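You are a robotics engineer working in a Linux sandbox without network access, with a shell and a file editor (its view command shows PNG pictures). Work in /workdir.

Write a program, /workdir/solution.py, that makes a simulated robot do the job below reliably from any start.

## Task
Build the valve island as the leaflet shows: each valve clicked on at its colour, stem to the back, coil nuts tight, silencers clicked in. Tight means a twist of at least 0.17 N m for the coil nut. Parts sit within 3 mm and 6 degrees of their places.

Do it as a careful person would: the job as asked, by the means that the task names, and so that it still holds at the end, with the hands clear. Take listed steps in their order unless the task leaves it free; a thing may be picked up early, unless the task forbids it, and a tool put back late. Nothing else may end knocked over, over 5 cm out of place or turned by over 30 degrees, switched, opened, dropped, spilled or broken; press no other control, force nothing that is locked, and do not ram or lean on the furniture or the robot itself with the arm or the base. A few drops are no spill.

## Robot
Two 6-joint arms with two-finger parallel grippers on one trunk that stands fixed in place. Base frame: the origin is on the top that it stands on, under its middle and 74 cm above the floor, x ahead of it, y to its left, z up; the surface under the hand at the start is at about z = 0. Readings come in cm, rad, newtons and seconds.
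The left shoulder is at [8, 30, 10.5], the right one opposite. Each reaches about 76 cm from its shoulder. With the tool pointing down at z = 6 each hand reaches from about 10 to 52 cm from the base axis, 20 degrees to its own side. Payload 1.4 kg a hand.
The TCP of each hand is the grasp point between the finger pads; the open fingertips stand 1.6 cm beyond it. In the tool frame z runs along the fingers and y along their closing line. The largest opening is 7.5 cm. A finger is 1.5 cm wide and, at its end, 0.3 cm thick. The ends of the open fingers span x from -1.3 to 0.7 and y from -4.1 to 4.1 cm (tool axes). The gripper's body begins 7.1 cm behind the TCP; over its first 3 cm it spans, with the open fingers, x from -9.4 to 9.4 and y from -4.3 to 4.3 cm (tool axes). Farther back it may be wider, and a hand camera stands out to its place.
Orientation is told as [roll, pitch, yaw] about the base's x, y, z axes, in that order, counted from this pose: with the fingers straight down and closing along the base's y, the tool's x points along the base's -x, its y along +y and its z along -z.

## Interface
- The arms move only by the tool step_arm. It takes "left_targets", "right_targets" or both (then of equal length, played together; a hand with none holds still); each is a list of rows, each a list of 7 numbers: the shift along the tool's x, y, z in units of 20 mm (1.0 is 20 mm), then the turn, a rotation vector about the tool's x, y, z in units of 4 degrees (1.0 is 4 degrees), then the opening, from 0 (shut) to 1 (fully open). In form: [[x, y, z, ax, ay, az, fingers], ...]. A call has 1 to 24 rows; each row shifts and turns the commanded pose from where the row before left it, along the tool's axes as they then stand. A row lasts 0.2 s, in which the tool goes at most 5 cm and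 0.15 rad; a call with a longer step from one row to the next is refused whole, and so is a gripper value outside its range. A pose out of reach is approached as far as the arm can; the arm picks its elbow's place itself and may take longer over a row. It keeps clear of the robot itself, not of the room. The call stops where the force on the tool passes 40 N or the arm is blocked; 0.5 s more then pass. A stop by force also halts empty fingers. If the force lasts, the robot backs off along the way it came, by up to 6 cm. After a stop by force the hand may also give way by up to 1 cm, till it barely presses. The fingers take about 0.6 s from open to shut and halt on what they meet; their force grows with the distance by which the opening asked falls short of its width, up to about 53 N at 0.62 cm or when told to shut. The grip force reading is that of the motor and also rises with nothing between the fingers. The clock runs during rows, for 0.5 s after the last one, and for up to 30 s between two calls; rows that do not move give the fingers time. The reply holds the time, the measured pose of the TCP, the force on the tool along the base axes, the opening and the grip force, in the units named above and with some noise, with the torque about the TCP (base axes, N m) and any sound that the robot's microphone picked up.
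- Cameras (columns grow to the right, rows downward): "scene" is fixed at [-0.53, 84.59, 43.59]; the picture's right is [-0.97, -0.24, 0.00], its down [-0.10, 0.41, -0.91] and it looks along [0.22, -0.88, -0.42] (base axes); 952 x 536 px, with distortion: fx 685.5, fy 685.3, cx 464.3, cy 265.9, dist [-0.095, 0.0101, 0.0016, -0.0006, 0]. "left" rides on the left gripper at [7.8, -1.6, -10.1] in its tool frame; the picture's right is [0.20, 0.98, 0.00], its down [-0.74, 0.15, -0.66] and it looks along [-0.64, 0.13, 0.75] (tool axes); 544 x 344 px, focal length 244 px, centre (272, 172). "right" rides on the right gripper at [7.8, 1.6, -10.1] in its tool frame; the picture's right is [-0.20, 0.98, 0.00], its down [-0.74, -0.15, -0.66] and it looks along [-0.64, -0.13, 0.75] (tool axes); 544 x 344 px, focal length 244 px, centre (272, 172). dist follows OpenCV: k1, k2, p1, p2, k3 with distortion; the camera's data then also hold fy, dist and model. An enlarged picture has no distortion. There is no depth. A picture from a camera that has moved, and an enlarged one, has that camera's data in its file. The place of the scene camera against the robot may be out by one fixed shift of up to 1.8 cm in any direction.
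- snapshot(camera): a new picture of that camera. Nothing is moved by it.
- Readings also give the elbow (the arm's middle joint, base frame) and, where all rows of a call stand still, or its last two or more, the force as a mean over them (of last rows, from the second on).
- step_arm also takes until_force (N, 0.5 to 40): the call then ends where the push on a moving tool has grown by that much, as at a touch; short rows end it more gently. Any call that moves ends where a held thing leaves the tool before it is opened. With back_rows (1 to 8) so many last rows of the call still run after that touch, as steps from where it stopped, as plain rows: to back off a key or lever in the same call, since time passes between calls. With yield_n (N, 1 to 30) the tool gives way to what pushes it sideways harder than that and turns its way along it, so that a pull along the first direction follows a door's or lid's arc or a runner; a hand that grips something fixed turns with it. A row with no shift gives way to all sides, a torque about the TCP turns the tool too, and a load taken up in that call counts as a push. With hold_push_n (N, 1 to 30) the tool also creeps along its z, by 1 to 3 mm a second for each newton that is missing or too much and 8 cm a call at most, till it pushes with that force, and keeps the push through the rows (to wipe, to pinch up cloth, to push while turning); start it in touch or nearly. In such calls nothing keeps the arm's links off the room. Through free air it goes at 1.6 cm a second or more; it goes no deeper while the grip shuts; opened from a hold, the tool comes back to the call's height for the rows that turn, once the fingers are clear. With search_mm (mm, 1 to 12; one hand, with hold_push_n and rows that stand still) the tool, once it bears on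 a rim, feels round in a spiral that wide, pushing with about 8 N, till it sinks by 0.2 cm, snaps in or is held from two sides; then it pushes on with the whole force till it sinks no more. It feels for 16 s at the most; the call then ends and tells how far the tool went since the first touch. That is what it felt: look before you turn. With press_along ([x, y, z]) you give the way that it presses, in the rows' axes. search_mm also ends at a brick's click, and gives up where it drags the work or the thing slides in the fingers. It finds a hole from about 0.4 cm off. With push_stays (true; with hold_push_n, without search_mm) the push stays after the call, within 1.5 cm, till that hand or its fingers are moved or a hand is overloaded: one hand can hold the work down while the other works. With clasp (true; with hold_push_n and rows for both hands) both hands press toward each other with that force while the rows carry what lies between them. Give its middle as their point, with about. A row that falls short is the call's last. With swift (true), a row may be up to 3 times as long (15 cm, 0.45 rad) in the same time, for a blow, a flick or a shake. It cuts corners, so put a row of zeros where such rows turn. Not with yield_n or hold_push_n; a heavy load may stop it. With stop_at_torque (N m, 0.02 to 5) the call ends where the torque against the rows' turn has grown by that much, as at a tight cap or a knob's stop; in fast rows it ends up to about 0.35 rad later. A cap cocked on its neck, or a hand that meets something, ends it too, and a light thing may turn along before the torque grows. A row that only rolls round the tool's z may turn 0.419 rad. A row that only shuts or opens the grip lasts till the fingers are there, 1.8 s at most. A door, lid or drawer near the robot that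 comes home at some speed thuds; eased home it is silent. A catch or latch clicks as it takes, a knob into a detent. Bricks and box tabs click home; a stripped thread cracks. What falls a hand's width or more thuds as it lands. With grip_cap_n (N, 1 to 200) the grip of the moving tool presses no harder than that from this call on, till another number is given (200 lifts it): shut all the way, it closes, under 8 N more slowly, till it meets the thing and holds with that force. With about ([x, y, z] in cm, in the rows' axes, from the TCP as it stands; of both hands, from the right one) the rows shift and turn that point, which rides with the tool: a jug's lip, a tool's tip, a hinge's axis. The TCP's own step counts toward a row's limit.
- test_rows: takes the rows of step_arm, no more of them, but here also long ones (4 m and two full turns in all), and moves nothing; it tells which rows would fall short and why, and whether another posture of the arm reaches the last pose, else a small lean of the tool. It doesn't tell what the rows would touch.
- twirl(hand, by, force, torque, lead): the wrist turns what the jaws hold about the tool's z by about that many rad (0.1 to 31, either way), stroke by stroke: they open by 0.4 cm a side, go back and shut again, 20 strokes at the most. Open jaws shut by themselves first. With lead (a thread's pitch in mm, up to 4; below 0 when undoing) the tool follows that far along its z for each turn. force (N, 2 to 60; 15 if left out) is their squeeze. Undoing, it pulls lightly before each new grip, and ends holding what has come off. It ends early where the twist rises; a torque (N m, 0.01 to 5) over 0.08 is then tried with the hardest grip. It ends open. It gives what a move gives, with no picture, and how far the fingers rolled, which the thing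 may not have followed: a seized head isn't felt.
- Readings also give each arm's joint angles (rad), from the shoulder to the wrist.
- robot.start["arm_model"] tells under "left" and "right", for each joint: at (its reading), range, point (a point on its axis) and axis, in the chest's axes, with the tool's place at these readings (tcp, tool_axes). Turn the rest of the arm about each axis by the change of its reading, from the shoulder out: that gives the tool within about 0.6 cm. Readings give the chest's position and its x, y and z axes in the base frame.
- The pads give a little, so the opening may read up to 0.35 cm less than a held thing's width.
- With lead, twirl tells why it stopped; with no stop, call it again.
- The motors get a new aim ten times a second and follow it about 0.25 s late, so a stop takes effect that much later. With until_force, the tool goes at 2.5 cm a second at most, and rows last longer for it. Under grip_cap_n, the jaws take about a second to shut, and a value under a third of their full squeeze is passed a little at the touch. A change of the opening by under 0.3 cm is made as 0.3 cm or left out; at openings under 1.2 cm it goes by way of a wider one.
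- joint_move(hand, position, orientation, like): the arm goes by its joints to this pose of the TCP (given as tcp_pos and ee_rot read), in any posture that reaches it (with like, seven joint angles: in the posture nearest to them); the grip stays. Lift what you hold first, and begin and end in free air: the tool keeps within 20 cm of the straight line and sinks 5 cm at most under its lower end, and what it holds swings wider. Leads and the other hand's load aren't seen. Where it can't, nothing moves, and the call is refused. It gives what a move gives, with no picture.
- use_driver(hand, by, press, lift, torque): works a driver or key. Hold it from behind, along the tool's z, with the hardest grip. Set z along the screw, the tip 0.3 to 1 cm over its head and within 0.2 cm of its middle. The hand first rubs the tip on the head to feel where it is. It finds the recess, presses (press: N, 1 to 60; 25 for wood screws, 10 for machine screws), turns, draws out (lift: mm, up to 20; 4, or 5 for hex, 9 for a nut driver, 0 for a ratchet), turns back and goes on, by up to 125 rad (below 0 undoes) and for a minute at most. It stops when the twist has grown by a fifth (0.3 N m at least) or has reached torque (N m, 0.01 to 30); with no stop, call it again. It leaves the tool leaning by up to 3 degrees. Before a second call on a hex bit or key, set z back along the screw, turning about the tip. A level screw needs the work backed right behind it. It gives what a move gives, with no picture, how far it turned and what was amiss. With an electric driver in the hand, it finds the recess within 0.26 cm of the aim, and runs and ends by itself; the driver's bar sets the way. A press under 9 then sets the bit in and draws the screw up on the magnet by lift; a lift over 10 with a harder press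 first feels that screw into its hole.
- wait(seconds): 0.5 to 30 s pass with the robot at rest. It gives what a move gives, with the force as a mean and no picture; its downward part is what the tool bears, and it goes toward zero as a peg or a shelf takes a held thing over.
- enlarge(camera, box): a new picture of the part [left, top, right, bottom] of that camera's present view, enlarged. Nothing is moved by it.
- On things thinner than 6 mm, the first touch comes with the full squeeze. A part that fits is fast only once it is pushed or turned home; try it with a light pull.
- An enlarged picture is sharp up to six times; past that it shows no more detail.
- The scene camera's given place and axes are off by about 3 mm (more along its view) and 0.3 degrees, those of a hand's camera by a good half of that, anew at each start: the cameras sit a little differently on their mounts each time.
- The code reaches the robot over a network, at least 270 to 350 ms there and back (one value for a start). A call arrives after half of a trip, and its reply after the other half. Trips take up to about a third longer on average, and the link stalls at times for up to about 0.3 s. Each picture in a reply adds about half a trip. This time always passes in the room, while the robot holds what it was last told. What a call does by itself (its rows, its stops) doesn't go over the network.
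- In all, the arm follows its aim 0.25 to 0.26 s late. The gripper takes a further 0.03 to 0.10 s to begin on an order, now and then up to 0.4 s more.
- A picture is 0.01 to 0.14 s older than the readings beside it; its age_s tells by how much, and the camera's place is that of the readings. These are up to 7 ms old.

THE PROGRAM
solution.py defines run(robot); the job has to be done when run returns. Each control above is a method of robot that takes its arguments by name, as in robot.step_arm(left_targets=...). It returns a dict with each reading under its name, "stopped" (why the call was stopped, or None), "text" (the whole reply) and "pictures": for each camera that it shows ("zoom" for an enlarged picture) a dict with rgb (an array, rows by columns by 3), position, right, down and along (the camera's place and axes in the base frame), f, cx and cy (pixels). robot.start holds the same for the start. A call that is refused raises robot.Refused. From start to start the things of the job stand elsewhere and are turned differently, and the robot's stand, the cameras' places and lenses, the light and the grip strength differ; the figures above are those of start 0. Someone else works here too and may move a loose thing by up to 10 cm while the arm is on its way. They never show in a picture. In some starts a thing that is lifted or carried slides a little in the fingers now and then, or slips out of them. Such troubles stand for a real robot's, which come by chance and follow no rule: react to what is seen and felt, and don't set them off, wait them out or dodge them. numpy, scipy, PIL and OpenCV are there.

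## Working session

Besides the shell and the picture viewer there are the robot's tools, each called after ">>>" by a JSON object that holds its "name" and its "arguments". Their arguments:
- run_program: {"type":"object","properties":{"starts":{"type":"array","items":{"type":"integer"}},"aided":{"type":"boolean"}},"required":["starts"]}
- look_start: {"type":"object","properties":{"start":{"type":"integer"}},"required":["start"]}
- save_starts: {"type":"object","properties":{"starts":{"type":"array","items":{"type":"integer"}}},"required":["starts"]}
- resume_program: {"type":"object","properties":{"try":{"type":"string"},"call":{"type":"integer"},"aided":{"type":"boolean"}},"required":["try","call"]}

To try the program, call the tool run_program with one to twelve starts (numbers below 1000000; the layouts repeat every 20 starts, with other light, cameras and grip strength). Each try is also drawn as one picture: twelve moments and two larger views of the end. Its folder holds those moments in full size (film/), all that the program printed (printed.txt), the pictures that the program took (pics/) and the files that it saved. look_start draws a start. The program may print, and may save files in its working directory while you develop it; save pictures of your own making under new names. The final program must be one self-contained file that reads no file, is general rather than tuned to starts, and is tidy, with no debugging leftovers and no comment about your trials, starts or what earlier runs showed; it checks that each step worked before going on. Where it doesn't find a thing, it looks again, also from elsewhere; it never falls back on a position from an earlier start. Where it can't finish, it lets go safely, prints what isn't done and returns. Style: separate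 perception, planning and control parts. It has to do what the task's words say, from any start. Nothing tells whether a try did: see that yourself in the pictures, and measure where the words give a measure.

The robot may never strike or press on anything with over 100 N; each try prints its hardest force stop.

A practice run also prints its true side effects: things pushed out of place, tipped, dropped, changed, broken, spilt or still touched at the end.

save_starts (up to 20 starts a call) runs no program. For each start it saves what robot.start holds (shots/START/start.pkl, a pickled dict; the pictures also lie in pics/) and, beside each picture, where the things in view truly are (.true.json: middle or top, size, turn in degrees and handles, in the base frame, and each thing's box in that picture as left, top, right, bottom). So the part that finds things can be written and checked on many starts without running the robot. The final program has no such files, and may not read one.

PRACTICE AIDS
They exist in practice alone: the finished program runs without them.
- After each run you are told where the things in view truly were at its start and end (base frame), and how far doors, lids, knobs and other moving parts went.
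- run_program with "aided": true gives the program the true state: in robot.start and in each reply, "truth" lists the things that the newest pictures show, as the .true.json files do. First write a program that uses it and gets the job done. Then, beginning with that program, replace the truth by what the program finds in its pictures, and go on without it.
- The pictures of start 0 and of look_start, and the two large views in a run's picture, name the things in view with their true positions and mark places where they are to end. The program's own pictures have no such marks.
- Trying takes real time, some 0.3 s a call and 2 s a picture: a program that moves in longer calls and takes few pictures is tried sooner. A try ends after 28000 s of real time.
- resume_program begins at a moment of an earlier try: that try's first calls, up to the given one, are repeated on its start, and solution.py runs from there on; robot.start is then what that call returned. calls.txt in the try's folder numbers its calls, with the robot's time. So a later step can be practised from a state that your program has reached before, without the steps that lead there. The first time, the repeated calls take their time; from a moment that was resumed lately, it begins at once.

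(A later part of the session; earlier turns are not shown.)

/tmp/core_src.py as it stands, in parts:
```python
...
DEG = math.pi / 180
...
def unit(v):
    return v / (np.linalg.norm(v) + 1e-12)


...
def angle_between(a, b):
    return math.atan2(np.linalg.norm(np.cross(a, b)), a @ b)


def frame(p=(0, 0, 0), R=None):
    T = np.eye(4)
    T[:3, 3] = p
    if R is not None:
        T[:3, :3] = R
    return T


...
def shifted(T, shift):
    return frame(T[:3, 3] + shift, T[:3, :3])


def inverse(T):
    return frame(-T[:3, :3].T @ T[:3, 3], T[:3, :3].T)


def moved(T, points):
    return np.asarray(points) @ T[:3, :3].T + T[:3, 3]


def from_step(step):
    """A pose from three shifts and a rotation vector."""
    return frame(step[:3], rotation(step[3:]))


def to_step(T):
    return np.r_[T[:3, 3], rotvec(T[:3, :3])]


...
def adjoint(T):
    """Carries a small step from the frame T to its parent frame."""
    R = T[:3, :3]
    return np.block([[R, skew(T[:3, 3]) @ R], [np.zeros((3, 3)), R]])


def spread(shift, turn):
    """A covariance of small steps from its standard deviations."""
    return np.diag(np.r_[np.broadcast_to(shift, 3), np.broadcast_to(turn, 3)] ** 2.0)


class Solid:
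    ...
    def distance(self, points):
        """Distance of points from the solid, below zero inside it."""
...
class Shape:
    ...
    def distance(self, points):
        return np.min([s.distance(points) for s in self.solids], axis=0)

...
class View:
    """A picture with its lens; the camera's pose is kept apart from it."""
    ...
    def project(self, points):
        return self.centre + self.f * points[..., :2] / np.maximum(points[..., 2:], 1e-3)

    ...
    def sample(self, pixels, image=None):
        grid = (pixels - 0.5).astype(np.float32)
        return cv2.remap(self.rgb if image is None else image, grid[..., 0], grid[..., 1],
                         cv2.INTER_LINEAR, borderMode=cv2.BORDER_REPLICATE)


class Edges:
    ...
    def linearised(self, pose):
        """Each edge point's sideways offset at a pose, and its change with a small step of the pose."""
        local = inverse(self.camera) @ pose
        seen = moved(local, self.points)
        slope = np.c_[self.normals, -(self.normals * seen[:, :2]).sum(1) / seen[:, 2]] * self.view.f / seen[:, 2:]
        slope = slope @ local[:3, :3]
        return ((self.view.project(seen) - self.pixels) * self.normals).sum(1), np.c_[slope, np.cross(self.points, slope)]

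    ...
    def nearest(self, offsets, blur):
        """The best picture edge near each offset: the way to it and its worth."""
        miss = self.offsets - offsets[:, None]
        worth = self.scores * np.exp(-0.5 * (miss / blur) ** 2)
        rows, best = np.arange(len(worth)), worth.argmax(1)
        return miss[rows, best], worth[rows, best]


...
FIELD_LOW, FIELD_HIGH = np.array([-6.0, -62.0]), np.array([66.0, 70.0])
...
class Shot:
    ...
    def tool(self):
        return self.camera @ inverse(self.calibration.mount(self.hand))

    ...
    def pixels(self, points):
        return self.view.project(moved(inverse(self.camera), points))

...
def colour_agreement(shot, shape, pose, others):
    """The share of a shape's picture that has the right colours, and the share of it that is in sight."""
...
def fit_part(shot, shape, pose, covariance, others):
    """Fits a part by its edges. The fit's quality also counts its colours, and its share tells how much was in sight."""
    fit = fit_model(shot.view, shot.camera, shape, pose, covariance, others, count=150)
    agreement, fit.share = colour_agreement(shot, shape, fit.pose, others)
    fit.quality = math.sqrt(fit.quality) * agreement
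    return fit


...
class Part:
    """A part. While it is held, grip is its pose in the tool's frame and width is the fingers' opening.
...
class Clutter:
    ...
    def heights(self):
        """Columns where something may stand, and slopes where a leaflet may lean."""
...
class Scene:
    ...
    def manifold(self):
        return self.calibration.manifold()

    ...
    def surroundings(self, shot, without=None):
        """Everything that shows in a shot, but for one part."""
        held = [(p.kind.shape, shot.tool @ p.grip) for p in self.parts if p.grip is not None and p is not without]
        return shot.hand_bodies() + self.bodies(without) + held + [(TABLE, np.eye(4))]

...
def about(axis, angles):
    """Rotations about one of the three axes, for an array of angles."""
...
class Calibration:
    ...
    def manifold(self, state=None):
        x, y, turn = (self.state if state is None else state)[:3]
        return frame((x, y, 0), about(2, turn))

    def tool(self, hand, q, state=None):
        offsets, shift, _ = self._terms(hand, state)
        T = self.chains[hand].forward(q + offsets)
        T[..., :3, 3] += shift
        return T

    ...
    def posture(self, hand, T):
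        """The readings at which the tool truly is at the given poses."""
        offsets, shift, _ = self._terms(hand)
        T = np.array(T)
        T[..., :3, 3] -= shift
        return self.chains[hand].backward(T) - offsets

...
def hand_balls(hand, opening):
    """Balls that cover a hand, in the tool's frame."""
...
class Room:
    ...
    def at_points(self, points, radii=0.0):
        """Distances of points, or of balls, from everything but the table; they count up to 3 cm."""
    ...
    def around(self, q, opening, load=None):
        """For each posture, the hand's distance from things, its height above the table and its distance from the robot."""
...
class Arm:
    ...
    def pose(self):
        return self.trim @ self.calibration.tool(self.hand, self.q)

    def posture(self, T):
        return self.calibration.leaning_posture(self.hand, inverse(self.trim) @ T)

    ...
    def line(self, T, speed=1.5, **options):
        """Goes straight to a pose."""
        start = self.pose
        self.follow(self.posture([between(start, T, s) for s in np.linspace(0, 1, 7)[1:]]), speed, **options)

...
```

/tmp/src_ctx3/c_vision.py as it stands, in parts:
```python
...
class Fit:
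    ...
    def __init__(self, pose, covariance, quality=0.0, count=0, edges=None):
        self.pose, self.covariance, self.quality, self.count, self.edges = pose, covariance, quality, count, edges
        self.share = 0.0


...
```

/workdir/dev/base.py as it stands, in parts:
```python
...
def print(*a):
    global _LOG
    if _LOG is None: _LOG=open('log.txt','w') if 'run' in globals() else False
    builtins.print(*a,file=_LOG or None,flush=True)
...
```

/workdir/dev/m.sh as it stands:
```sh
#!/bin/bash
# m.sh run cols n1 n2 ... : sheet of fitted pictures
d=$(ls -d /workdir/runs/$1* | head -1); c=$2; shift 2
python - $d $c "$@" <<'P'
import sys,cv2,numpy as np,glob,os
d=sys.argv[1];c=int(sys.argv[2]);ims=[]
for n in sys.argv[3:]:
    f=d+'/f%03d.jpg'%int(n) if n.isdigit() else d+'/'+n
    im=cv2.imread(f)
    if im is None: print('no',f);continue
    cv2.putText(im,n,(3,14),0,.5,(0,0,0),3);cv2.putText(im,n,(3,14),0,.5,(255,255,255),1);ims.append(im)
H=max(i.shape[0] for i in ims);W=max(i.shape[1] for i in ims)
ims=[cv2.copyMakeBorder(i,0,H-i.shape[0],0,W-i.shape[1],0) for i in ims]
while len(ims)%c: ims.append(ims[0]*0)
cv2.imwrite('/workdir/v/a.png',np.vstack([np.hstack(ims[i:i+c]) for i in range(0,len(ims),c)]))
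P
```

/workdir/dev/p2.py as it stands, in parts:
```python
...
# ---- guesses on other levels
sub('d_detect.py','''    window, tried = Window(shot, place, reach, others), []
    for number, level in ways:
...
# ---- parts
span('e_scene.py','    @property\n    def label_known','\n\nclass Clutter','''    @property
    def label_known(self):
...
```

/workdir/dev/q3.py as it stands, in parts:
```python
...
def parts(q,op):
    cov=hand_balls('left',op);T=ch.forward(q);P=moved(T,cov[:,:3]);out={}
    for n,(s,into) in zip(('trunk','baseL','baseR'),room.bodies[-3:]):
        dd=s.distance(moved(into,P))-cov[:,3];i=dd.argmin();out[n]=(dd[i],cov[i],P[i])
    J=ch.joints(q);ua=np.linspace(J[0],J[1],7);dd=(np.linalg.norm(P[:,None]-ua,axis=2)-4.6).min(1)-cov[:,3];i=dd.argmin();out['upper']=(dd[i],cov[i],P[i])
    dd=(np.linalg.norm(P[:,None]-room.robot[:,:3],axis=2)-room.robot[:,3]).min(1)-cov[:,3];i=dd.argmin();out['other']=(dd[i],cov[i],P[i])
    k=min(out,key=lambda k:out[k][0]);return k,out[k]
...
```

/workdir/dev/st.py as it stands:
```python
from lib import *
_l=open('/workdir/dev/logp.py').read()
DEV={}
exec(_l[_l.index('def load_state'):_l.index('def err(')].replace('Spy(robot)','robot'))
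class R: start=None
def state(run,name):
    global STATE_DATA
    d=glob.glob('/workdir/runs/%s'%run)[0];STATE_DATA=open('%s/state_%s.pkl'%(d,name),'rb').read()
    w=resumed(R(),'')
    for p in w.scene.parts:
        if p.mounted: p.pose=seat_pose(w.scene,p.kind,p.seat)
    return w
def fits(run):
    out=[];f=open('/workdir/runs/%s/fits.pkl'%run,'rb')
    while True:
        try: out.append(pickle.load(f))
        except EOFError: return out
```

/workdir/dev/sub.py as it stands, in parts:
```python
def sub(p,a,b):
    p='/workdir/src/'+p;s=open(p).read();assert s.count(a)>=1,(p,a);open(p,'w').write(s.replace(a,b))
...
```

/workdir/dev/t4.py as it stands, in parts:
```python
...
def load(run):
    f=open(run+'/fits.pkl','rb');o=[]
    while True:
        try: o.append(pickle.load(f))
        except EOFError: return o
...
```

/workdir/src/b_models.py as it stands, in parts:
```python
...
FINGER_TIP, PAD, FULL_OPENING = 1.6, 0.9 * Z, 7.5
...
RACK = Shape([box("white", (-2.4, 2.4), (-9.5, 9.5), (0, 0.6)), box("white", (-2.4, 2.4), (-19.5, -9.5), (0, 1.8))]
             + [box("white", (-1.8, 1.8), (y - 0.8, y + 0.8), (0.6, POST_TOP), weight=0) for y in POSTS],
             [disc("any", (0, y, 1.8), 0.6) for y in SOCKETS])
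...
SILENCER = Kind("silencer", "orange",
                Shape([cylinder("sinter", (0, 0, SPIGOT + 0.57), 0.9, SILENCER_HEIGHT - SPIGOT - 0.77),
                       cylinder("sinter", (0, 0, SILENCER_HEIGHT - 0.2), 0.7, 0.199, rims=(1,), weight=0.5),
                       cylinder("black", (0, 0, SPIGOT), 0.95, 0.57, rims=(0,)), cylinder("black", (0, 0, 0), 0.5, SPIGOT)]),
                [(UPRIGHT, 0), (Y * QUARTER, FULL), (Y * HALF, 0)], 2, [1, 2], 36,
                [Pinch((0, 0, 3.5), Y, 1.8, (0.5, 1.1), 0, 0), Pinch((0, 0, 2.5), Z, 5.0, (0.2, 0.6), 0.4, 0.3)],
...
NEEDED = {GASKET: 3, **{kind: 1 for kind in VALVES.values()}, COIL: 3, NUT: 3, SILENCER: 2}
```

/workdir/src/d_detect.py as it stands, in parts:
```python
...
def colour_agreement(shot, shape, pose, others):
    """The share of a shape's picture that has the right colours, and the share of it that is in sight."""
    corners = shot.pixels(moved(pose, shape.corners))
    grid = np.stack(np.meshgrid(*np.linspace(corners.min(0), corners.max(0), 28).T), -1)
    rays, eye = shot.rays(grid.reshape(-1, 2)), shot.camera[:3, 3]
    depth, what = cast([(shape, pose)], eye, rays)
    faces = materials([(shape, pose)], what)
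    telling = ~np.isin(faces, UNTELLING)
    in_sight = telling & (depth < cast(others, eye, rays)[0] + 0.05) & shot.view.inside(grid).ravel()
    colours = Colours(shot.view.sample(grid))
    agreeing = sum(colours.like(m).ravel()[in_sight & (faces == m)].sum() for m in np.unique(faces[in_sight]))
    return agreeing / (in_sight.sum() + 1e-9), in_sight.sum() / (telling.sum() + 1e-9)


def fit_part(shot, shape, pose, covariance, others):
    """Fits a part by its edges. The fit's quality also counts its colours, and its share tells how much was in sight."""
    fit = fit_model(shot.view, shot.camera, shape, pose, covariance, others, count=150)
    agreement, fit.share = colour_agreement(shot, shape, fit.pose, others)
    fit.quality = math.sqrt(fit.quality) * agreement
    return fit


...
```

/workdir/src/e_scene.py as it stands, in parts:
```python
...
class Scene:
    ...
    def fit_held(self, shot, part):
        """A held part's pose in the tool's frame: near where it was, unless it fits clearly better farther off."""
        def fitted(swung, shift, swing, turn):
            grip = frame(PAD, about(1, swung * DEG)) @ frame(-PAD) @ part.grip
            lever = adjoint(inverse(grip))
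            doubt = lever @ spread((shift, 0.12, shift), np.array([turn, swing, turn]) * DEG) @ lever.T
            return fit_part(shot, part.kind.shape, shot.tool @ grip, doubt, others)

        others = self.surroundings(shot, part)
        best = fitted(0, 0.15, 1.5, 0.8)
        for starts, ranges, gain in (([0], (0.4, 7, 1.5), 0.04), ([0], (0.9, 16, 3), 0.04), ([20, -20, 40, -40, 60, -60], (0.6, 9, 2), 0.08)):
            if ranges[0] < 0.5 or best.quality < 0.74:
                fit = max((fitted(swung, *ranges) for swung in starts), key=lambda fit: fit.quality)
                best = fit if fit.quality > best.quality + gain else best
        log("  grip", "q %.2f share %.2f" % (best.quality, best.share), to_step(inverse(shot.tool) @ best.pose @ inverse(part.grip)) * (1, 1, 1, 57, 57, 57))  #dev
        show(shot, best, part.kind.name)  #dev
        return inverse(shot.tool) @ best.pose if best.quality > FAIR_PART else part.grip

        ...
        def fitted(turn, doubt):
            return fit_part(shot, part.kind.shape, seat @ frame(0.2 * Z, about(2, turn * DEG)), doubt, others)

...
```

```bash
cd /workdir/dev; cat > g11.py <<'E'
# end-on silencer fits: overlay at the true grip
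from rp import *
def log(*a): pass
import lib
class S(Shot):
    def __init__(s,f):
        p=dict(f['pic']);p['rgb']=cv2.imdecode(p['rgb'],1);s.view=View(p,f['balance']);s.f=f;s.width=f['width']
    camera=property(lambda s:s.f['camera']);tool=property(lambda s:s.f['tool'])
K={k.name:k for k in NEEDED}
CASES=[('053_start114',120,[-0.41,-0.02,0.66,1.9,13.76,1.38]),('053_start116',112,[-0.48,-0.01,0.21,3.21,12.48,2.31]),('052_start103',119,None),('053_start109',118,None),('052_start25',127,None),('052_start29',118,None),('053_start105',119,None),('052_start102',112,None),('051_start29',144,None)]
def case(run,n,step):
    f=[f for f in fits(run) if f['n']==n and f['name']=='silencer'][0];s=S(f);w=state(run,'survey');sc=w.scene
    sc.parts=[Part(K[k],p,1) for k,p in f['parts'] if np.linalg.norm(p[:3,3]-f['pose'][:3,3])>2]
    g=inverse(f['tool'])@f['pose']
    if step: g=inverse(from_step(np.array(step)/(1,1,1,57,57,57)))@g
    part=Part(SILENCER,None,1);part.grip=g;sc.parts.append(part)
    return sc,s,part
def overlay(s,fit):
    view=s.view;im=np.clip(view.rgb*view.balance,0,255).astype(np.uint8)[:,:,::-1].copy();e=fit.edges
    px=view.project(moved(inverse(e.camera)@fit.pose,e.points));w=e.nearest(e.linearised(fit.pose)[0],1.5)[1]
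    for p,k in zip(px,w): cv2.circle(im,(int((p[0]-.5)*16),int((p[1]-.5)*16)),14,(0,255,0) if k>.4 else (255,0,255),-1,cv2.LINE_AA,4)
    c=np.clip(px.mean(0).astype(int),(120,120),(544-120,344-120))
    return cv2.resize(im[c[1]-120:c[1]+120,c[0]-120:c[0]+120][::-1,::-1],(330,330))
if __name__=='__main__':
    ims=[]
    for c in CASES:
        sc,s,part=case(*c);grip=part.grip;lever=adjoint(inverse(grip));others=sc.surroundings(s,part);row=[]
        ray=unit(moved(s.tool@grip,SILENCER.body)-s.camera[:3,3])
        for shift,swing,turn in ((0.15,1.5,.8),(.4,7,1.5),(.9,16,3)):
            doubt=lever@spread((shift,.12,shift),np.array([turn,swing,turn])*DEG)@lever.T
            fit=fit_part(s,SILENCER.shape,s.tool@grip,doubt,others);a,_=colour_agreement(s,SILENCER.shape,fit.pose,others)
            print(c[0],c[1],'off axis %d'%(57*angle_between(-ray,(s.tool@grip)[:3,2])),'q %.2f col %.2f n %d'%(fit.quality,a,fit.count),to_step(inverse(s.tool)@fit.pose@inverse(grip))*(1,1,1,57,57,57));row.append(overlay(s,fit))
        ims.append(row[0])
    ims+=[ims[0]*0]*(-len(ims)%3)
    cv2.imwrite('/workdir/v/a.png',np.vstack([np.hstack(ims[i:i+3]) for i in range(0,len(ims),3)]))
E
python g11.py
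```

```text
053_start114 120 off axis 11 q 0.66 col 0.90 n 145 [-0.29   0.009  0.324 -0.228 -0.202 -0.222]
053_start114 120 off axis 11 q 0.66 col 0.90 n 141 [-0.339 -0.001  0.4   -0.281 -0.403 -0.294]
053_start114 120 off axis 11 q 0.66 col 0.90 n 142 [-0.345 -0.001  0.409 -0.314 -0.417 -0.377]
053_start116 112 off axis 12 q 0.74 col 0.93 n 126 [-0.381  0.028 -0.08   0.143  0.208  0.166]
053_start116 112 off axis 12 q 0.74 col 0.94 n 128 [-0.392  0.025 -0.066  0.142  0.198  0.22 ]
053_start116 112 off axis 12 q 0.75 col 0.94 n 128 [-0.397  0.021 -0.06   0.186  0.126  0.469]
052_start103 119 off axis 12 q 0.54 col 0.72 n 170 [ 0.005 -0.001 -0.007 -0.055 -0.005 -0.056]
052_start103 119 off axis 12 q 0.54 col 0.72 n 170 [ 0.006 -0.001 -0.009 -0.083 -0.002 -0.086]
052_start103 119 off axis 12 q 0.54 col 0.73 n 170 [ 0.006 -0.    -0.009 -0.094 -0.002 -0.104]
053_start109 118 off axis 12 q 0.64 col 0.84 n 166 [-0.004 -0.001  0.007 -0.047 -0.032 -0.049]
053_start109 118 off axis 12 q 0.64 col 0.84 n 166 [-0.005 -0.001  0.008 -0.072 -0.033 -0.076]
053_start109 118 off axis 12 q 0.64 col 0.84 n 166 [-0.005 -0.001  0.008 -0.083 -0.033 -0.093]
052_start25 127 off axis 11 q 0.72 col 0.91 n 160 [-0.006 -0.001  0.008 -0.051 -0.025 -0.052]
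052_start25 127 off axis 11 q 0.72 col 0.91 n 160 [-0.007 -0.001  0.009 -0.066 -0.029 -0.07 ]
052_start25 127 off axis 11 q 0.72 col 0.91 n 160 [-0.007 -0.001  0.01  -0.069 -0.029 -0.081]
052_start29 118 off axis 12 q 0.70 col 0.90 n 163 [-0.005 -0.001  0.008 -0.069 -0.036 -0.071]
052_start29 118 off axis 12 q 0.70 col 0.90 n 163 [-0.006 -0.001  0.009 -0.096 -0.039 -0.102]
052_start29 118 off axis 12 q 0.70 col 0.90 n 163 [-0.006 -0.001  0.009 -0.104 -0.039 -0.123]
053_start105 119 off axis 12 q 0.81 col 0.95 n 171 [ 0.006 -0.001 -0.008 -0.054  0.019 -0.055]
053_start105 119 off axis 12 q 0.81 col 0.95 n 171 [ 0.006 -0.001 -0.009 -0.063  0.024 -0.066]
053_start105 119 off axis 12 q 0.81 col 0.95 n 171 [ 0.006 -0.001 -0.01  -0.064  0.025 -0.075]
052_start102 112 off axis 13 q 0.69 col 0.92 n 164 [ 0.     0.     0.    -0.036 -0.023 -0.036]
052_start102 112 off axis 13 q 0.69 col 0.92 n 164 [ 0.     0.     0.    -0.058 -0.025 -0.058]
052_start102 112 off axis 13 q 0.69 col 0.92 n 164 [ 0.     0.     0.    -0.071 -0.025 -0.07 ]
051_start29 144 off axis 12 q 0.63 col 0.82 n 166 [-0.002  0.     0.003 -0.072 -0.015 -0.072]
051_start29 144 off axis 12 q 0.63 col 0.82 n 166 [-0.002  0.     0.003 -0.111 -0.011 -0.112]
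051_start29 144 off axis 12 q 0.63 col 0.82 n 166 [-0.002  0.     0.003 -0.133 -0.008 -0.134]
```

View /workdir/v/a.png

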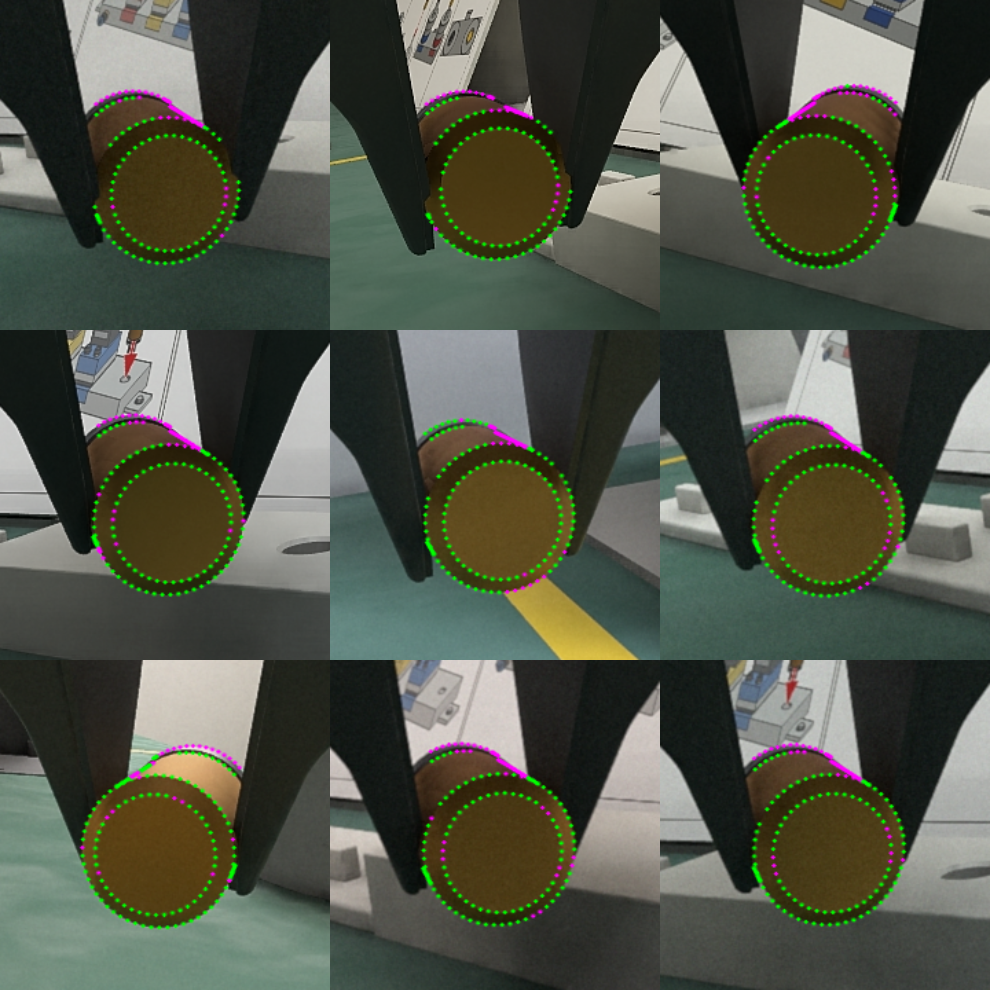

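```bash
cd /workdir/dev; cat > g12.py <<'E'
from g11 import *
ims=[]
for run in ['053_start105','053_start109','053_start115','053_start117','053_start120','053_start113']:
    best=None
    for f in fits(run):
        if f['name']!='silencer': continue
        s=S(f);ray=moved(f['pose'],SILENCER.body)-s.camera[:3,3];px=np.linalg.norm(ray)/s.view.f
        side=abs(unit(ray)@f['pose'][:3,2])
        sc=px*(1+2*side)/f['q']+(f['pose'][2,2]>.9 and f['pose'][2,3]<1.6)*.01
        if best is None or sc<best[0]: best=(sc,f,s,side)
    _,f,s,side=best;P=f['pose'];ray=unit(moved(P,(0,0,1.7))-s.camera[:3,3]);u=unit(np.cross(ray,P[:3,2]))
    a,z=np.meshgrid(np.arange(-1.5,1.5,.01),np.arange(5.5,-.5,-.01));pts=P[:3,3]+a[...,None]*u+z[...,None]*P[:3,2]
    im=np.clip(s.view.sample(s.pixels(pts))*s.view.balance*1.5,0,255).astype(np.uint8)[:,:,::-1].copy()
    for zz in (0,1.4,1.97,4.8,5): cv2.line(im,(0,int((5.5-zz)*100)),(40,int((5.5-zz)*100)),(0,255,0))
    for aa in (-.9,.9): 
        for zz in range(0,600,20): cv2.circle(im,(int(150+aa*100),zz),1,(0,255,0),-1)
    print(run,f['n'],'%.2f'%side,f['q']);ims.append(im)
cv2.imwrite('/workdir/v/a.png',np.hstack(ims))
E
python g12.py
```

```text
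053_start105 117 0.05 0.9251587167420176
053_start109 113 0.93 0.9181156570696337
053_start115 108 0.97 0.7864840804471221
053_start117 118 0.19 0.933606320369911
053_start120 101 0.88 0.8815760683439425
053_start113 125 0.17 0.9020760155080669/workdir/dev/g12.py:9: RuntimeWarning: divide by zero encountered in scalar divide
  sc=px*(1+2*side)/f['q']+(f['pose'][2,2]>.9 and f['pose'][2,3]<1.6)*.01
```

View /workdir/v/a.png

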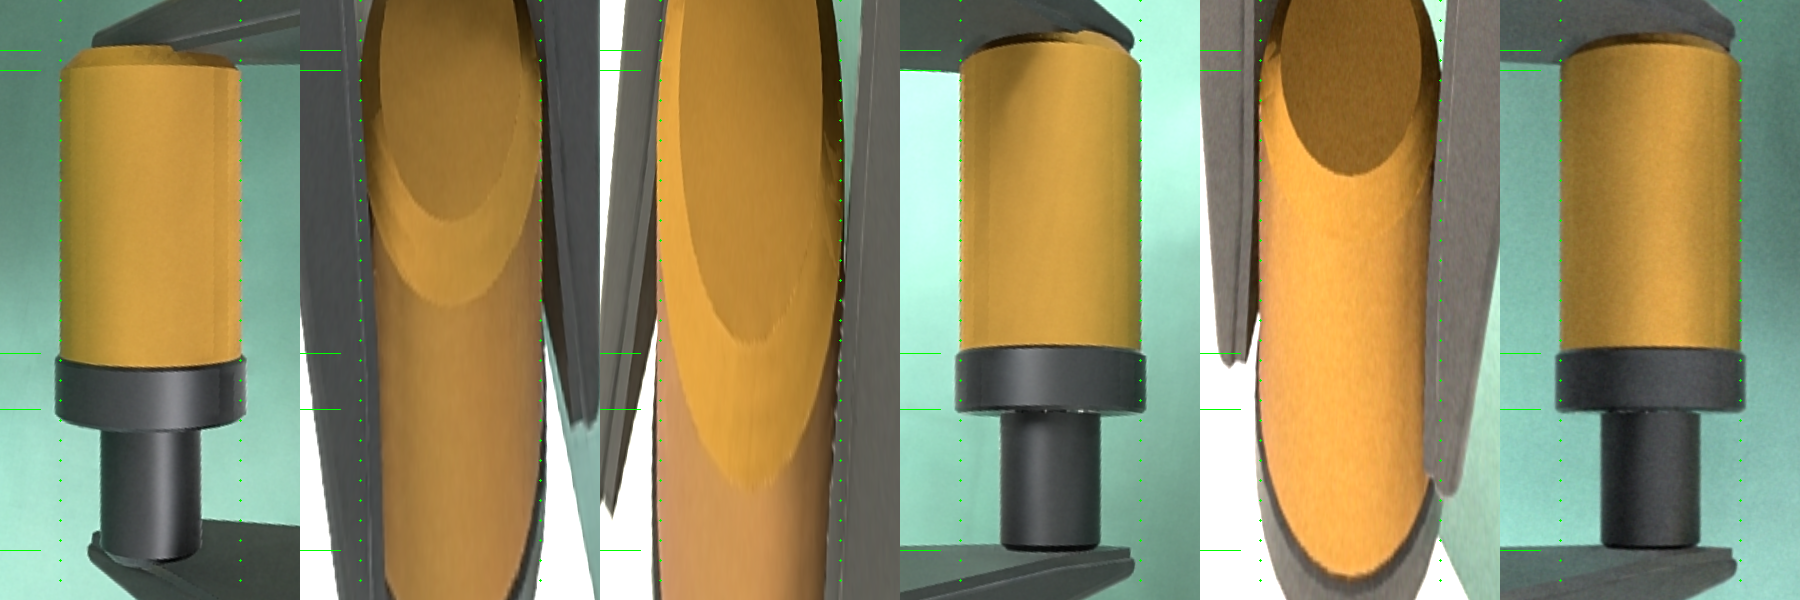

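```bash
cd /workdir; dev/m.sh 053_start119 2 77 80; cp v/a.png v/b.png; dev/m.sh 053_start114 2 113 114; python -c "
import cv2,numpy as np
cv2.imwrite('v/a.png',np.vstack([cv2.imread('v/b.png'),cv2.imread('v/a.png')]))"; sed -n 436,447p runs/053_start119/calls.txt | cut -c1-250
```

```text
436 876.7 s step_arm
437 877.0 s enlarge
438 877.5 s test_rows
439 878.6 s step_arm
440 878.9 s test_rows
441 882.2 s step_arm
442 883.9 s step_arm
443 885.5 s step_arm
444 887.1 s step_arm
445 888.8 s step_arm
446 890.4 s step_arm
447 890.8 s test_rows
```

View /workdir/v/a.png

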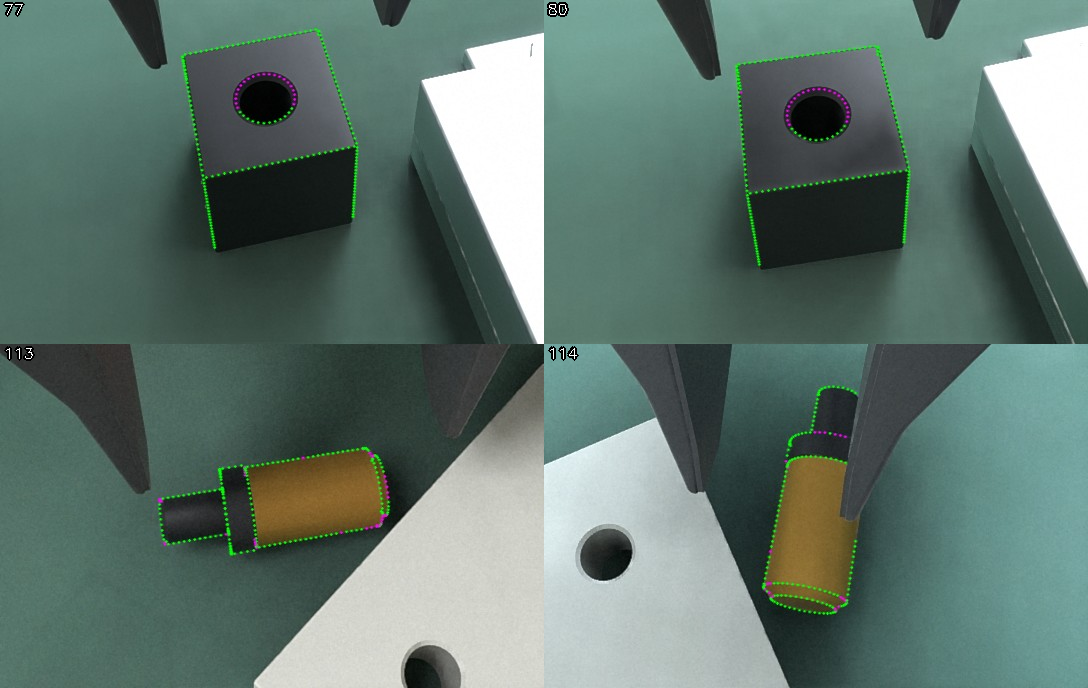

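```bash
cd /workdir/dev; cat > g13.py <<'E'
from g11 import *
ims=[]
for run,n in [('053_start119',77),('053_start119',81),('053_start114',113),('053_start114',114)]:
    f=[f for f in fits(run) if f['n']==n][-1];s=S(f);w=state(run,'survey');sc=w.scene
    im=np.clip(s.view.rgb*s.view.balance,0,255).astype(np.uint8)[:,:,::-1].copy()
    for so in RACK.solids[:2]:
        c=so.corners
        for a in c:
            for b in c:
                if (np.abs(a-b)>1e-6).sum()==1:
                    for p in s.pixels(moved(sc.rack,np.linspace(a,b,80))):
                        if np.abs(p).max()<2000: cv2.circle(im,tuple(p.astype(int)),1,(0,0,255),-1)
    print(run,sc.rack[:3,3],math.degrees(math.atan2(sc.rack[1,0],sc.rack[0,0])))
    ims.append(im[::-1,::-1])
cv2.imwrite('/workdir/v/a.png',np.vstack([np.hstack(ims[i:i+2]) for i in (0,2)]))
E
python g13.py; ls /workdir/shots | head -30; python - <<'E'
import json,glob
for s in (19,14):
    for f in glob.glob('/workdir/shots/%d/pics/*scene*.true.json'%s):
        d=json.load(open(f))
        for o in (d if isinstance(d,list) else d.get('things',d)):
            if 'rack' in str(o) or 'tray' in str(o) or 'holder' in str(o): print(s,o)
E
```

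```text
053_start119 [48.     2.822 -0.083] 0.07543924753867541
053_start119 [48.     2.822 -0.083] 0.07543924753867541
053_start114 [48.536 17.872 -0.003] 0.2841515657707657
053_start114 [48.536 17.872 -0.003] 0.2841515657707657
0
1
10
11
12
13
14
15
16
17
18
19
2
3
4
5
6
7
8
9
```

View /workdir/v/a.png

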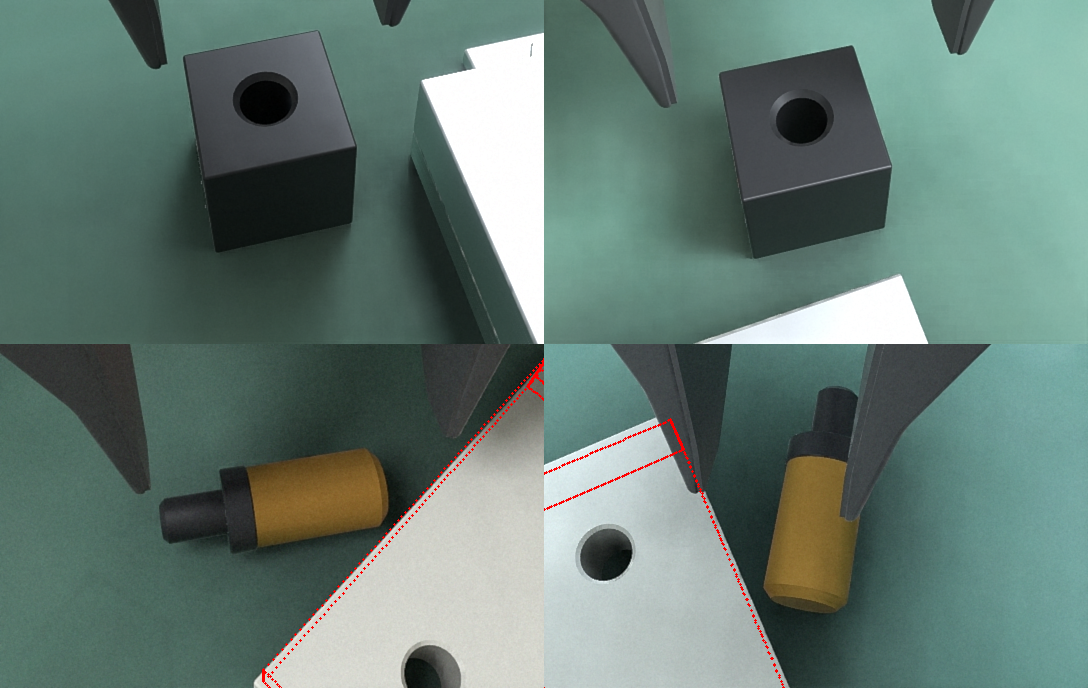

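```bash
cd /workdir/dev; cat > g14.py <<'E'
from g11 import *
w=state('053_start119','t446');sc=w.scene
H=sc.clutter.heights();xs=np.arange(FIELD_LOW[0],FIELD_HIGH[0],.5);ys=np.arange(FIELD_LOW[1],FIELD_HIGH[1],.5)
np.set_printoptions(linewidth=250)
i=(xs>28)&(xs<46);j=(ys>-30)&(ys<-10)
print('     ',' '.join('%2d'%(-y) for y in ys[j][::-1]))
for x,r in zip(xs[i][::-1],H[i][::-1]): print('%5.1f'%x,' '.join('%2d'%h if h else ' .' for h in r[j][::-1]))
E
python g14.py; ls /workdir/runs/053_start119/film /workdir/shots/19/pics; python - <<'E'
import json,glob
for f in glob.glob('/workdir/shots/19/pics/*scene*.true.json'):
    d=json.load(open(f))
    for o in d: print({k:o[k] for k in o if k in('name','centre','size','yaw')})
E
```

```text
      10 11 11 12 12 13 13 14 14 15 15 16 16 17 17 18 18 19 19 20 20 21 21 22 22 23 23 24 24 25 25 26 26 27 27 28 28 29 29
 45.5  .  .  .  .  .  .  .  .  .  .  .  .  .  .  .  .  .  .  .  .  .  .  .  .  .  .  .  .  .  .  .  .  .  .  .  .  .  .  .
 45.0  .  .  .  .  .  .  .  .  .  .  .  .  .  .  .  .  .  .  .  .  .  .  .  .  .  .  .  .  .  .  .  .  .  .  .  .  .  .  .
 44.5  .  .  .  .  .  .  .  .  .  .  .  .  .  .  .  .  .  .  .  .  .  .  .  .  .  .  .  .  .  .  .  .  .  .  .  .  .  .  .
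 44.0  .  .  .  .  .  .  .  .  .  .  .  .  .  .  .  .  .  .  .  .  .  .  .  .  .  .  .  .  .  .  .  .  .  .  .  .  .  .  .
 43.5  .  .  .  .  .  .  .  .  .  .  .  .  .  .  .  .  .  .  .  .  .  .  .  .  .  .  .  .  .  .  .  .  .  .  .  .  .  .  .
 43.0  .  .  .  .  .  .  .  .  .  .  .  .  .  .  .  .  .  .  .  .  .  .  .  .  .  .  .  .  .  .  .  .  .  .  .  .  .  .  .
 42.5  .  .  .  .  .  .  .  .  .  .  .  .  .  .  .  .  .  .  .  .  .  .  .  .  .  .  .  .  .  .  .  .  .  .  .  .  .  .  .
 42.0  .  .  .  .  .  .  .  .  .  .  .  .  .  .  .  .  .  .  .  .  .  .  .  .  .  .  .  .  .  .  .  .  .  .  .  .  .  .  .
 41.5  .  .  .  .  .  .  .  .  .  .  .  .  .  .  .  .  .  .  .  .  .  .  .  .  .  .  .  .  .  .  .  .  .  .  .  .  .  .  .
 41.0  .  .  .  .  .  .  .  .  .  .  .  .  .  .  .  .  .  .  .  .  .  .  .  .  .  .  .  .  .  .  .  .  .  .  .  .  .  .  .
 40.5  .  .  .  .  .  .  .  .  .  .  .  .  .  .  .  .  .  .  .  .  .  .  .  .  .  .  .  .  .  .  .  .  .  .  .  .  .  .  .
 40.0  .  .  .  .  .  .  .  .  .  .  .  .  .  .  .  .  .  .  .  .  .  .  .  .  .  .  .  .  .  .  .  .  .  .  .  .  .  .  .
 39.5  .  .  .  .  .  .  .  .  .  .  .  .  .  .  .  .  .  .  .  .  .  .  .  .  .  .  .  .  .  .  .  .  .  .  .  .  .  .  .
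 39.0  .  .  .  .  .  .  .  .  .  .  .  .  .  .  .  .  .  .  .  .  .  .  .  .  .  .  .  .  .  .  .  .  .  .  .  .  .  .  .
 38.5  .  .  .  .  .  .  .  .  .  .  .  .  .  .  .  .  .  .  .  .  .  .  .  .  .  .  .  .  .  .  .  .  .  .  .  .  .  .  .
 38.0  .  .  .  .  .  .  .  .  .  .  .  .  .  .  .  .  .  .  .  .  .  .  .  .  .  .  .  .  .  .  .  .  .  .  .  .  .  .  .
 37.5  .  .  .  .  .  .  .  .  .  .  .  .  .  .  .  .  .  .  .  .  .  .  .  .  .  .  .  .  .  .  .  .  .  .  .  .  .  .  .
 37.0  .  .  .  .  .  .  .  .  .  .  .  .  .  .  .  .  .  .  .  .  .  .  .  .  .  .  .  .  .  .  .  .  .  .  .  .  .  .  .
 36.5  .  .  .  .  .  .  .  .  .  .  .  .  .  .  .  .  .  .  .  .  .  .  .  .  .  .  .  .  .  .  .  .  .  .  .  .  .  .  .
 36.0  .  .  .  .  .  .  .  .  .  .  .  .  .  .  .  .  .  .  .  .  .  .  .  .  .  .  .  .  .  .  .  .  .  .  .  .  .  .  .
 35.5  .  .  .  .  .  .  .  .  .  .  .  .  .  .  .  .  .  .  .  .  .  .  .  .  .  .  .  .  .  .  .  .  .  .  .  .  .  .  .
 35.0  .  .  .  .  .  .  .  .  .  .  .  .  .  .  .  .  .  .  .  .  .  .  .  .  .  .  .  .  .  .  .  .  .  .  .  .  .  .  .
 34.5  .  .  .  .  .  .  .  .  .  .  .  .  .  .  .  .  .  .  .  .  .  .  .  .  .  .  .  .  .  .  .  .  .  .  .  .  .  .  .
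 34.0  .  .  .  .  .  .  .  .  .  .  .  .  .  .  .  .  .  .  .  .  .  .  .  .  .  .  .  .  .  .  .  .  .  .  .  .  .  .  .
 33.5  .  .  .  .  .  .  .  .  .  .  .  .  .  .  .  .  .  .  .  .  .  .  .  .  .  .  .  .  .  .  .  .  .  .  .  .  .  .  .
 33.0  .  .  .  .  .  .  .  .  .  .  .  .  .  .  .  .  .  .  .  .  .  .  .  .  .  .  .  .  .  .  .  .  .  .  .  .  .  .  .
 32.5  .  .  .  .  .  .  .  .  .  .  .  .  .  .  .  .  .  .  .  .  .  .  .  .  .  .  .  .  .  .  .  .  .  .  .  .  .  .  .
 32.0  .  .  .  .  .  .  .  .  .  .  .  .  .  .  .  .  .  .  .  .  .  .  .  .  .  .  .  .  .  .  .  .  .  .  .  .  .  .  .
 31.5  .  .  .  .  .  .  .  .  .  .  .  .  .  .  .  .  .  .  .  .  .  .  .  .  .  .  .  .  .  .  .  .  .  .  .  .  .  .  .
 31.0  .  .  .  .  .  .  .  .  .  .  .  .  .  .  .  .  .  .  .  .  .  .  .  .  .  .  .  .  .  .  .  .  .  .  .  .  .  .  .
 30.5  .  .  .  .  .  .  .  .  .  .  .  .  .  .  .  .  .  .  .  .  .  .  .  .  .  .  .  .  .  .  .  .  .  .  .  .  .  .  .
 30.0  .  .  .  .  .  .  .  .  .  .  .  .  .  .  .  .  .  .  .  .  .  .  .  .  .  .  .  .  .  .  .  .  .  .  .  .  .  .  .
 29.5  .  .  .  .  .  .  .  .  .  .  .  .  .  .  .  .  .  .  .  .  .  .  .  .  .  .  .  .  .  .  .  .  .  .  .  .  .  .  .
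 29.0  .  .  .  .  .  .  .  .  .  .  .  .  .  .  .  .  .  .  .  .  .  .  .  .  .  .  .  .  .  .  .  .  .  .  .  .  .  .  .
 28.5  .  .  .  .  .  .  .  .  .  .  .  .  .  .  .  .  .  .  .  .  .  .  .  .  .  .  .  .  .  .  .  .  .  .  .  .  .  .  .
/workdir/runs/053_start119/film:
00_0s.png
01_61s.png
02_125s.png
03_235s.png
04_363s.png
05_560s.png
06_768s.png
07_1002s.png
08_1232s.png
09_1526s.png
10_1887s.png
11_2220s.png

/workdir/shots/19/pics:
000_left.json
000_left.png
000_left.true.json
000_right.json
000_right.png
000_right.true.json
000_scene.json
000_scene.png
000_scene.true.json
{}
{}
```

```bash
cd /workdir/dev; cat > g14.py <<'E'
from g11 import *
for run,name,way,op in (('053_start119','t446',[-0.7,-0.24,-1.19],3.5),('053_start119','t500',[-0.64,-0.23,-1.76],3.5),('053_start114','t865',[0.12,-0.12,-1.11],5.7),('053_start114','t887',[-0.03,0.05,-1.05],2.5)):
    w=state(run,name);sc=w.scene;a=w.arm;T=a.pose;part=min(sc.parts,key=lambda p:np.linalg.norm(p.middle-T[:3,3]))
    room=w.room(part);G=shifted(T,np.array(way))
    print(run,part.kind.name,part.middle,'manifold',sc.manifold[:2,3],'tool',T[:3,3],'\n',T[:3,:3],'\n now',room.around(a.q[None],op).T,'goal',room.around(w.calibration.posture(a.hand,G)[None],op).T)
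    hb=hand_balls(a.hand,op);print(' to part',(part.kind.shape.distance(moved(inverse(part.pose)@T,hb[:,:3]))-hb[:,3]).min())
    P=moved(T,hb[:,:3]);d=room.at_points(P,hb[:,3]);print(' nearest',hb[d.argmin()],P[d.argmin()])
    P=moved(G,hb[:,:3]);d=room.at_points(P,hb[:,3]);print(' nearest at goal',hb[d.argmin()],P[d.argmin()])
E
python g14.py
```

```text
053_start119 coil [ 35.657 -14.905   1.184] manifold [29.163 -2.26 ] tool [ 36.358 -14.5     3.667] 
 [[ 0.017  0.999  0.041]
 [ 0.995 -0.013 -0.1  ]
 [-0.1    0.042 -0.994]] 
 now [[ 1.455  1.933 16.123]] goal [[ 0.308  0.743 16.123]]
 to part -0.42236090579694063
 nearest [ 0.622 -2.222  0.578  0.   ] [ 34.172 -13.911   2.937]
 nearest at goal [ 0.65 -2.5  -0.7   0.25] [ 33.143 -13.991   3.003]
053_start119 coil [ 35.921 -14.27    1.166] manifold [29.163 -2.26 ] tool [ 36.57  -13.958   3.618] 
 [[ 0.082  0.996  0.037]
 [ 0.992 -0.078 -0.095]
 [-0.092  0.044 -0.995]] 
 now [[ 1.613  1.883 16.123]] goal [[ 0.461  0.123 16.123]]
 to part -0.3453764550532141
 nearest [-0.954 -2.192  0.715  0.   ] [ 34.335 -14.801   2.897]
 nearest at goal [ 0.65 -2.5  -0.7   0.25] [ 33.468 -13.281   2.384]
053_start114 silencer [44.345  1.776  0.917] manifold [29.456 12.765] tool [43.575  1.282  3.017] 
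 [[ 0.799 -0.58   0.158]
 [-0.571 -0.814 -0.101]
 [ 0.187 -0.01  -0.982]] 
 now [[ 0.104  1.285 16.123]] goal [[-0.016  0.175 16.123]]
 to part 0.3058012298968212
 nearest [ 0.6 -3.1  1.6  0. ] [46.106  3.303  1.588]
 nearest at goal [ 0.6 -3.1  1.6  0. ] [46.226  3.183  0.478]
053_start114 silencer [44.237  1.883  0.962] manifold [29.456 12.765] tool [44.169  1.692  3.072] 
 [[ 0.546  0.822  0.161]
 [ 0.792 -0.569  0.22 ]
 [ 0.272  0.007 -0.962]] 
 now [[ 0.231  1.331 16.121]] goal [[ 0.235  0.281 16.121]]
 to part 0.3408160940871582
 nearest [0.6 1.5 1.6 0. ] [45.986  1.665  1.707]
 nearest at goal [0.62 1.7  0.68 0.  ] [45.984  1.415  1.549]
```

```bash
cd /workdir/dev; cp -r ../src /tmp/src_ctx4; grep -n "colour_agreement" ../src/*; cat sub.py; python - <<'E'
from sub import *
sub('d_detect.py','''    """The share of a shape's picture that has the right colours, and the share of it that is in sight."""''','''    """The share of a shape's picture that has the right colours, its area in pixels, and the share that is in sight."""''')
sub('d_detect.py','''    return agreeing / (in_sight.sum() + 1e-9), in_sight.sum() / (telling.sum() + 1e-9)''','''    area = agreeing * np.prod(grid[1, 1] - grid[0, 0])
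    return agreeing / (in_sight.sum() + 1e-9), area, in_sight.sum() / (telling.sum() + 1e-9)''')
sub('d_detect.py','''    agreement, fit.share = colour''','''    agreement, fit.area, fit.share = colour''')
sub('c_vision.py','''        self.share = 0.0''','''        self.area, self.share = 0.0, 0.0''')
sub('e_scene.py','''                fit = max((fitted(swung, *ranges) for swung in starts), key=lambda fit: fit.quality)
                best = fit if fit.quality > best.quality + gain else best
''','''                fit = max((fitted(swung, *ranges) for swung in starts), key=worth)
                best = fit if worth(fit) > best.quality + gain else best
''')
sub('e_scene.py','''        others = self.surroundings(shot, part)
        best = fitted(0, 0.15, 1.5, 0.8)''','''        def worth(fit):
            """A fit counts for less if it explains less of the picture than the best so far."""
            return fit.quality * min(1, fit.area / (best.area + 1)) ** 2

        others = self.surroundings(shot, part)
        best = fitted(0, 0.15, 1.5, 0.8)''')
E
cat > g15.py <<'E'
from g11 import *
for c in CASES:
    sc,s,part=case(*c);g=sc.fit_held(s,part)
    print(c[:2],to_step(g@inverse(part.grip))*(1,1,1,57,57,57))
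    grip=part.grip;others=sc.surroundings(s,part)
    for sw in (0,20,-20):
        g=frame(PAD,about(1,sw*DEG))@frame(-PAD)@grip;lever=adjoint(inverse(g));doubt=lever@spread((.6,.12,.6),np.array([2,9,2])*DEG)@lever.T
        fit=fit_part(s,SILENCER.shape,s.tool@g,doubt,others);print('    ',sw,'q %.2f area %d'%(fit.quality,fit.area),to_step(inverse(s.tool)@fit.pose@inverse(grip))*(1,1,1,57,57,57))
E
sed -i 's/a,_=colour_agreement/a,_,_=colour_agreement/' g11.py; python g15.py
```

```text
../src/d_detect.py:155:def colour_agreement(shot, shape, pose, others):
../src/d_detect.py:172:    agreement, fit.share = colour_agreement(shot, shape, fit.pose, others)
def sub(p,a,b):
    p='/workdir/src/'+p;s=open(p).read();assert s.count(a)>=1,(p,a);open(p,'w').write(s.replace(a,b))
def span(p,a,z,b):
    """replace from marker a up to (not including) marker z"""
    p='/workdir/src/'+p;s=open(p).read();i=s.index(a);j=len(s) if z is None else s.index(z,i+1);open(p,'w').write(s[:i]+b+s[j:])
('053_start114', 120) [-0.335 -0.006  0.387  0.028 -0.784 -0.014]
     0 q 0.66 area 8964 [-0.343 -0.001  0.406 -0.307 -0.412 -0.334]
     20 q 0.76 area 9016 [-0.335 -0.006  0.387  0.028 -0.784 -0.014]
     -20 q 0.36 area 9200 [  0.16    0.001  -0.258  -0.428 -23.274  -0.577]
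('053_start116', 112) [-0.381  0.028 -0.08   0.143  0.208  0.166]
     0 q 0.74 area 9380 [-0.395  0.023 -0.062  0.164  0.164  0.297]
     20 q 0.87 area 8823 [-0.48  -0.009  0.211  3.115 12.437  2.248]
     -20 q 0.44 area 9292 [ -0.433  -0.047   0.082  -0.085 -17.996  -0.537]
('052_start103', 119) [ 0.005 -0.001 -0.007 -0.055 -0.005 -0.056]
     0 q 0.54 area 8409 [ 0.006 -0.    -0.009 -0.09  -0.002 -0.095]
     20 q 0.51 area 8283 [ 0.048 -0.033  0.155 -0.167 18.028 -0.231]
     -20 q 0.35 area 8260 [  0.142   0.026  -0.15    0.472 -18.225   0.893]
('053_start109', 118) [-0.004 -0.001  0.007 -0.047 -0.032 -0.049]
     0 q 0.64 area 9332 [-0.005 -0.001  0.008 -0.079 -0.033 -0.084]
     20 q 0.78 area 8697 [-0.123 -0.029  0.326  3.027 14.675  2.116]
     -20 q 0.64 area 9349 [-0.003  0.     0.006 -0.091 -0.073 -0.131]
('052_start25', 127) [-0.006 -0.001  0.008 -0.051 -0.025 -0.052]
     0 q 0.72 area 9638 [-0.007 -0.001  0.01  -0.069 -0.029 -0.075]
     20 q 0.84 area 9160 [-0.105 -0.038  0.283  3.524 13.28   2.455]
     -20 q 0.71 area 9641 [-0.005 -0.     0.007 -0.095 -0.034 -0.142]
('052_start29', 118) [-0.005 -0.001  0.008 -0.069 -0.036 -0.071]
     0 q 0.70 area 10091 [-0.006 -0.001  0.009 -0.102 -0.039 -0.112]
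     20 q 0.82 area 9301 [-0.058 -0.005  0.189  1.418 13.12   1.011]
     -20 q 0.70 area 10105 [-0.003  0.     0.006 -0.104 -0.069 -0.153]
('053_start105', 119) [ 0.006 -0.001 -0.008 -0.054  0.019 -0.055]
     0 q 0.81 area 11278 [ 0.006 -0.001 -0.01  -0.064  0.025 -0.07 ]
     20 q 0.64 area 9586 [-0.081  0.02   0.366 -0.946 17.775 -0.62 ]
     -20 q 0.81 area 11262 [ 0.008  0.    -0.012 -0.124 -0.017 -0.177]
('052_start102', 112) [ 0.     0.     0.    -0.036 -0.023 -0.036]
     0 q 0.69 area 10188 [ 0.     0.     0.    -0.064 -0.025 -0.065]
     20 q 0.71 area 9610 [-0.039 -0.     0.187  0.435 11.981  0.298]
     -20 q 0.63 area 10070 [ 0.029 -0.002 -0.06   0.38  -1.572  0.526]
('051_start29', 144) [-0.002  0.     0.003 -0.072 -0.015 -0.072]
     0 q 0.63 area 9226 [-0.002  0.     0.003 -0.123 -0.01  -0.124]
     20 q 0.63 area 8037 [-0.239 -0.101  0.55   3.793 16.135  2.52 ]
     -20 q 0.63 area 9247 [-0.003  0.     0.004 -0.132 -0.06  -0.191]
```

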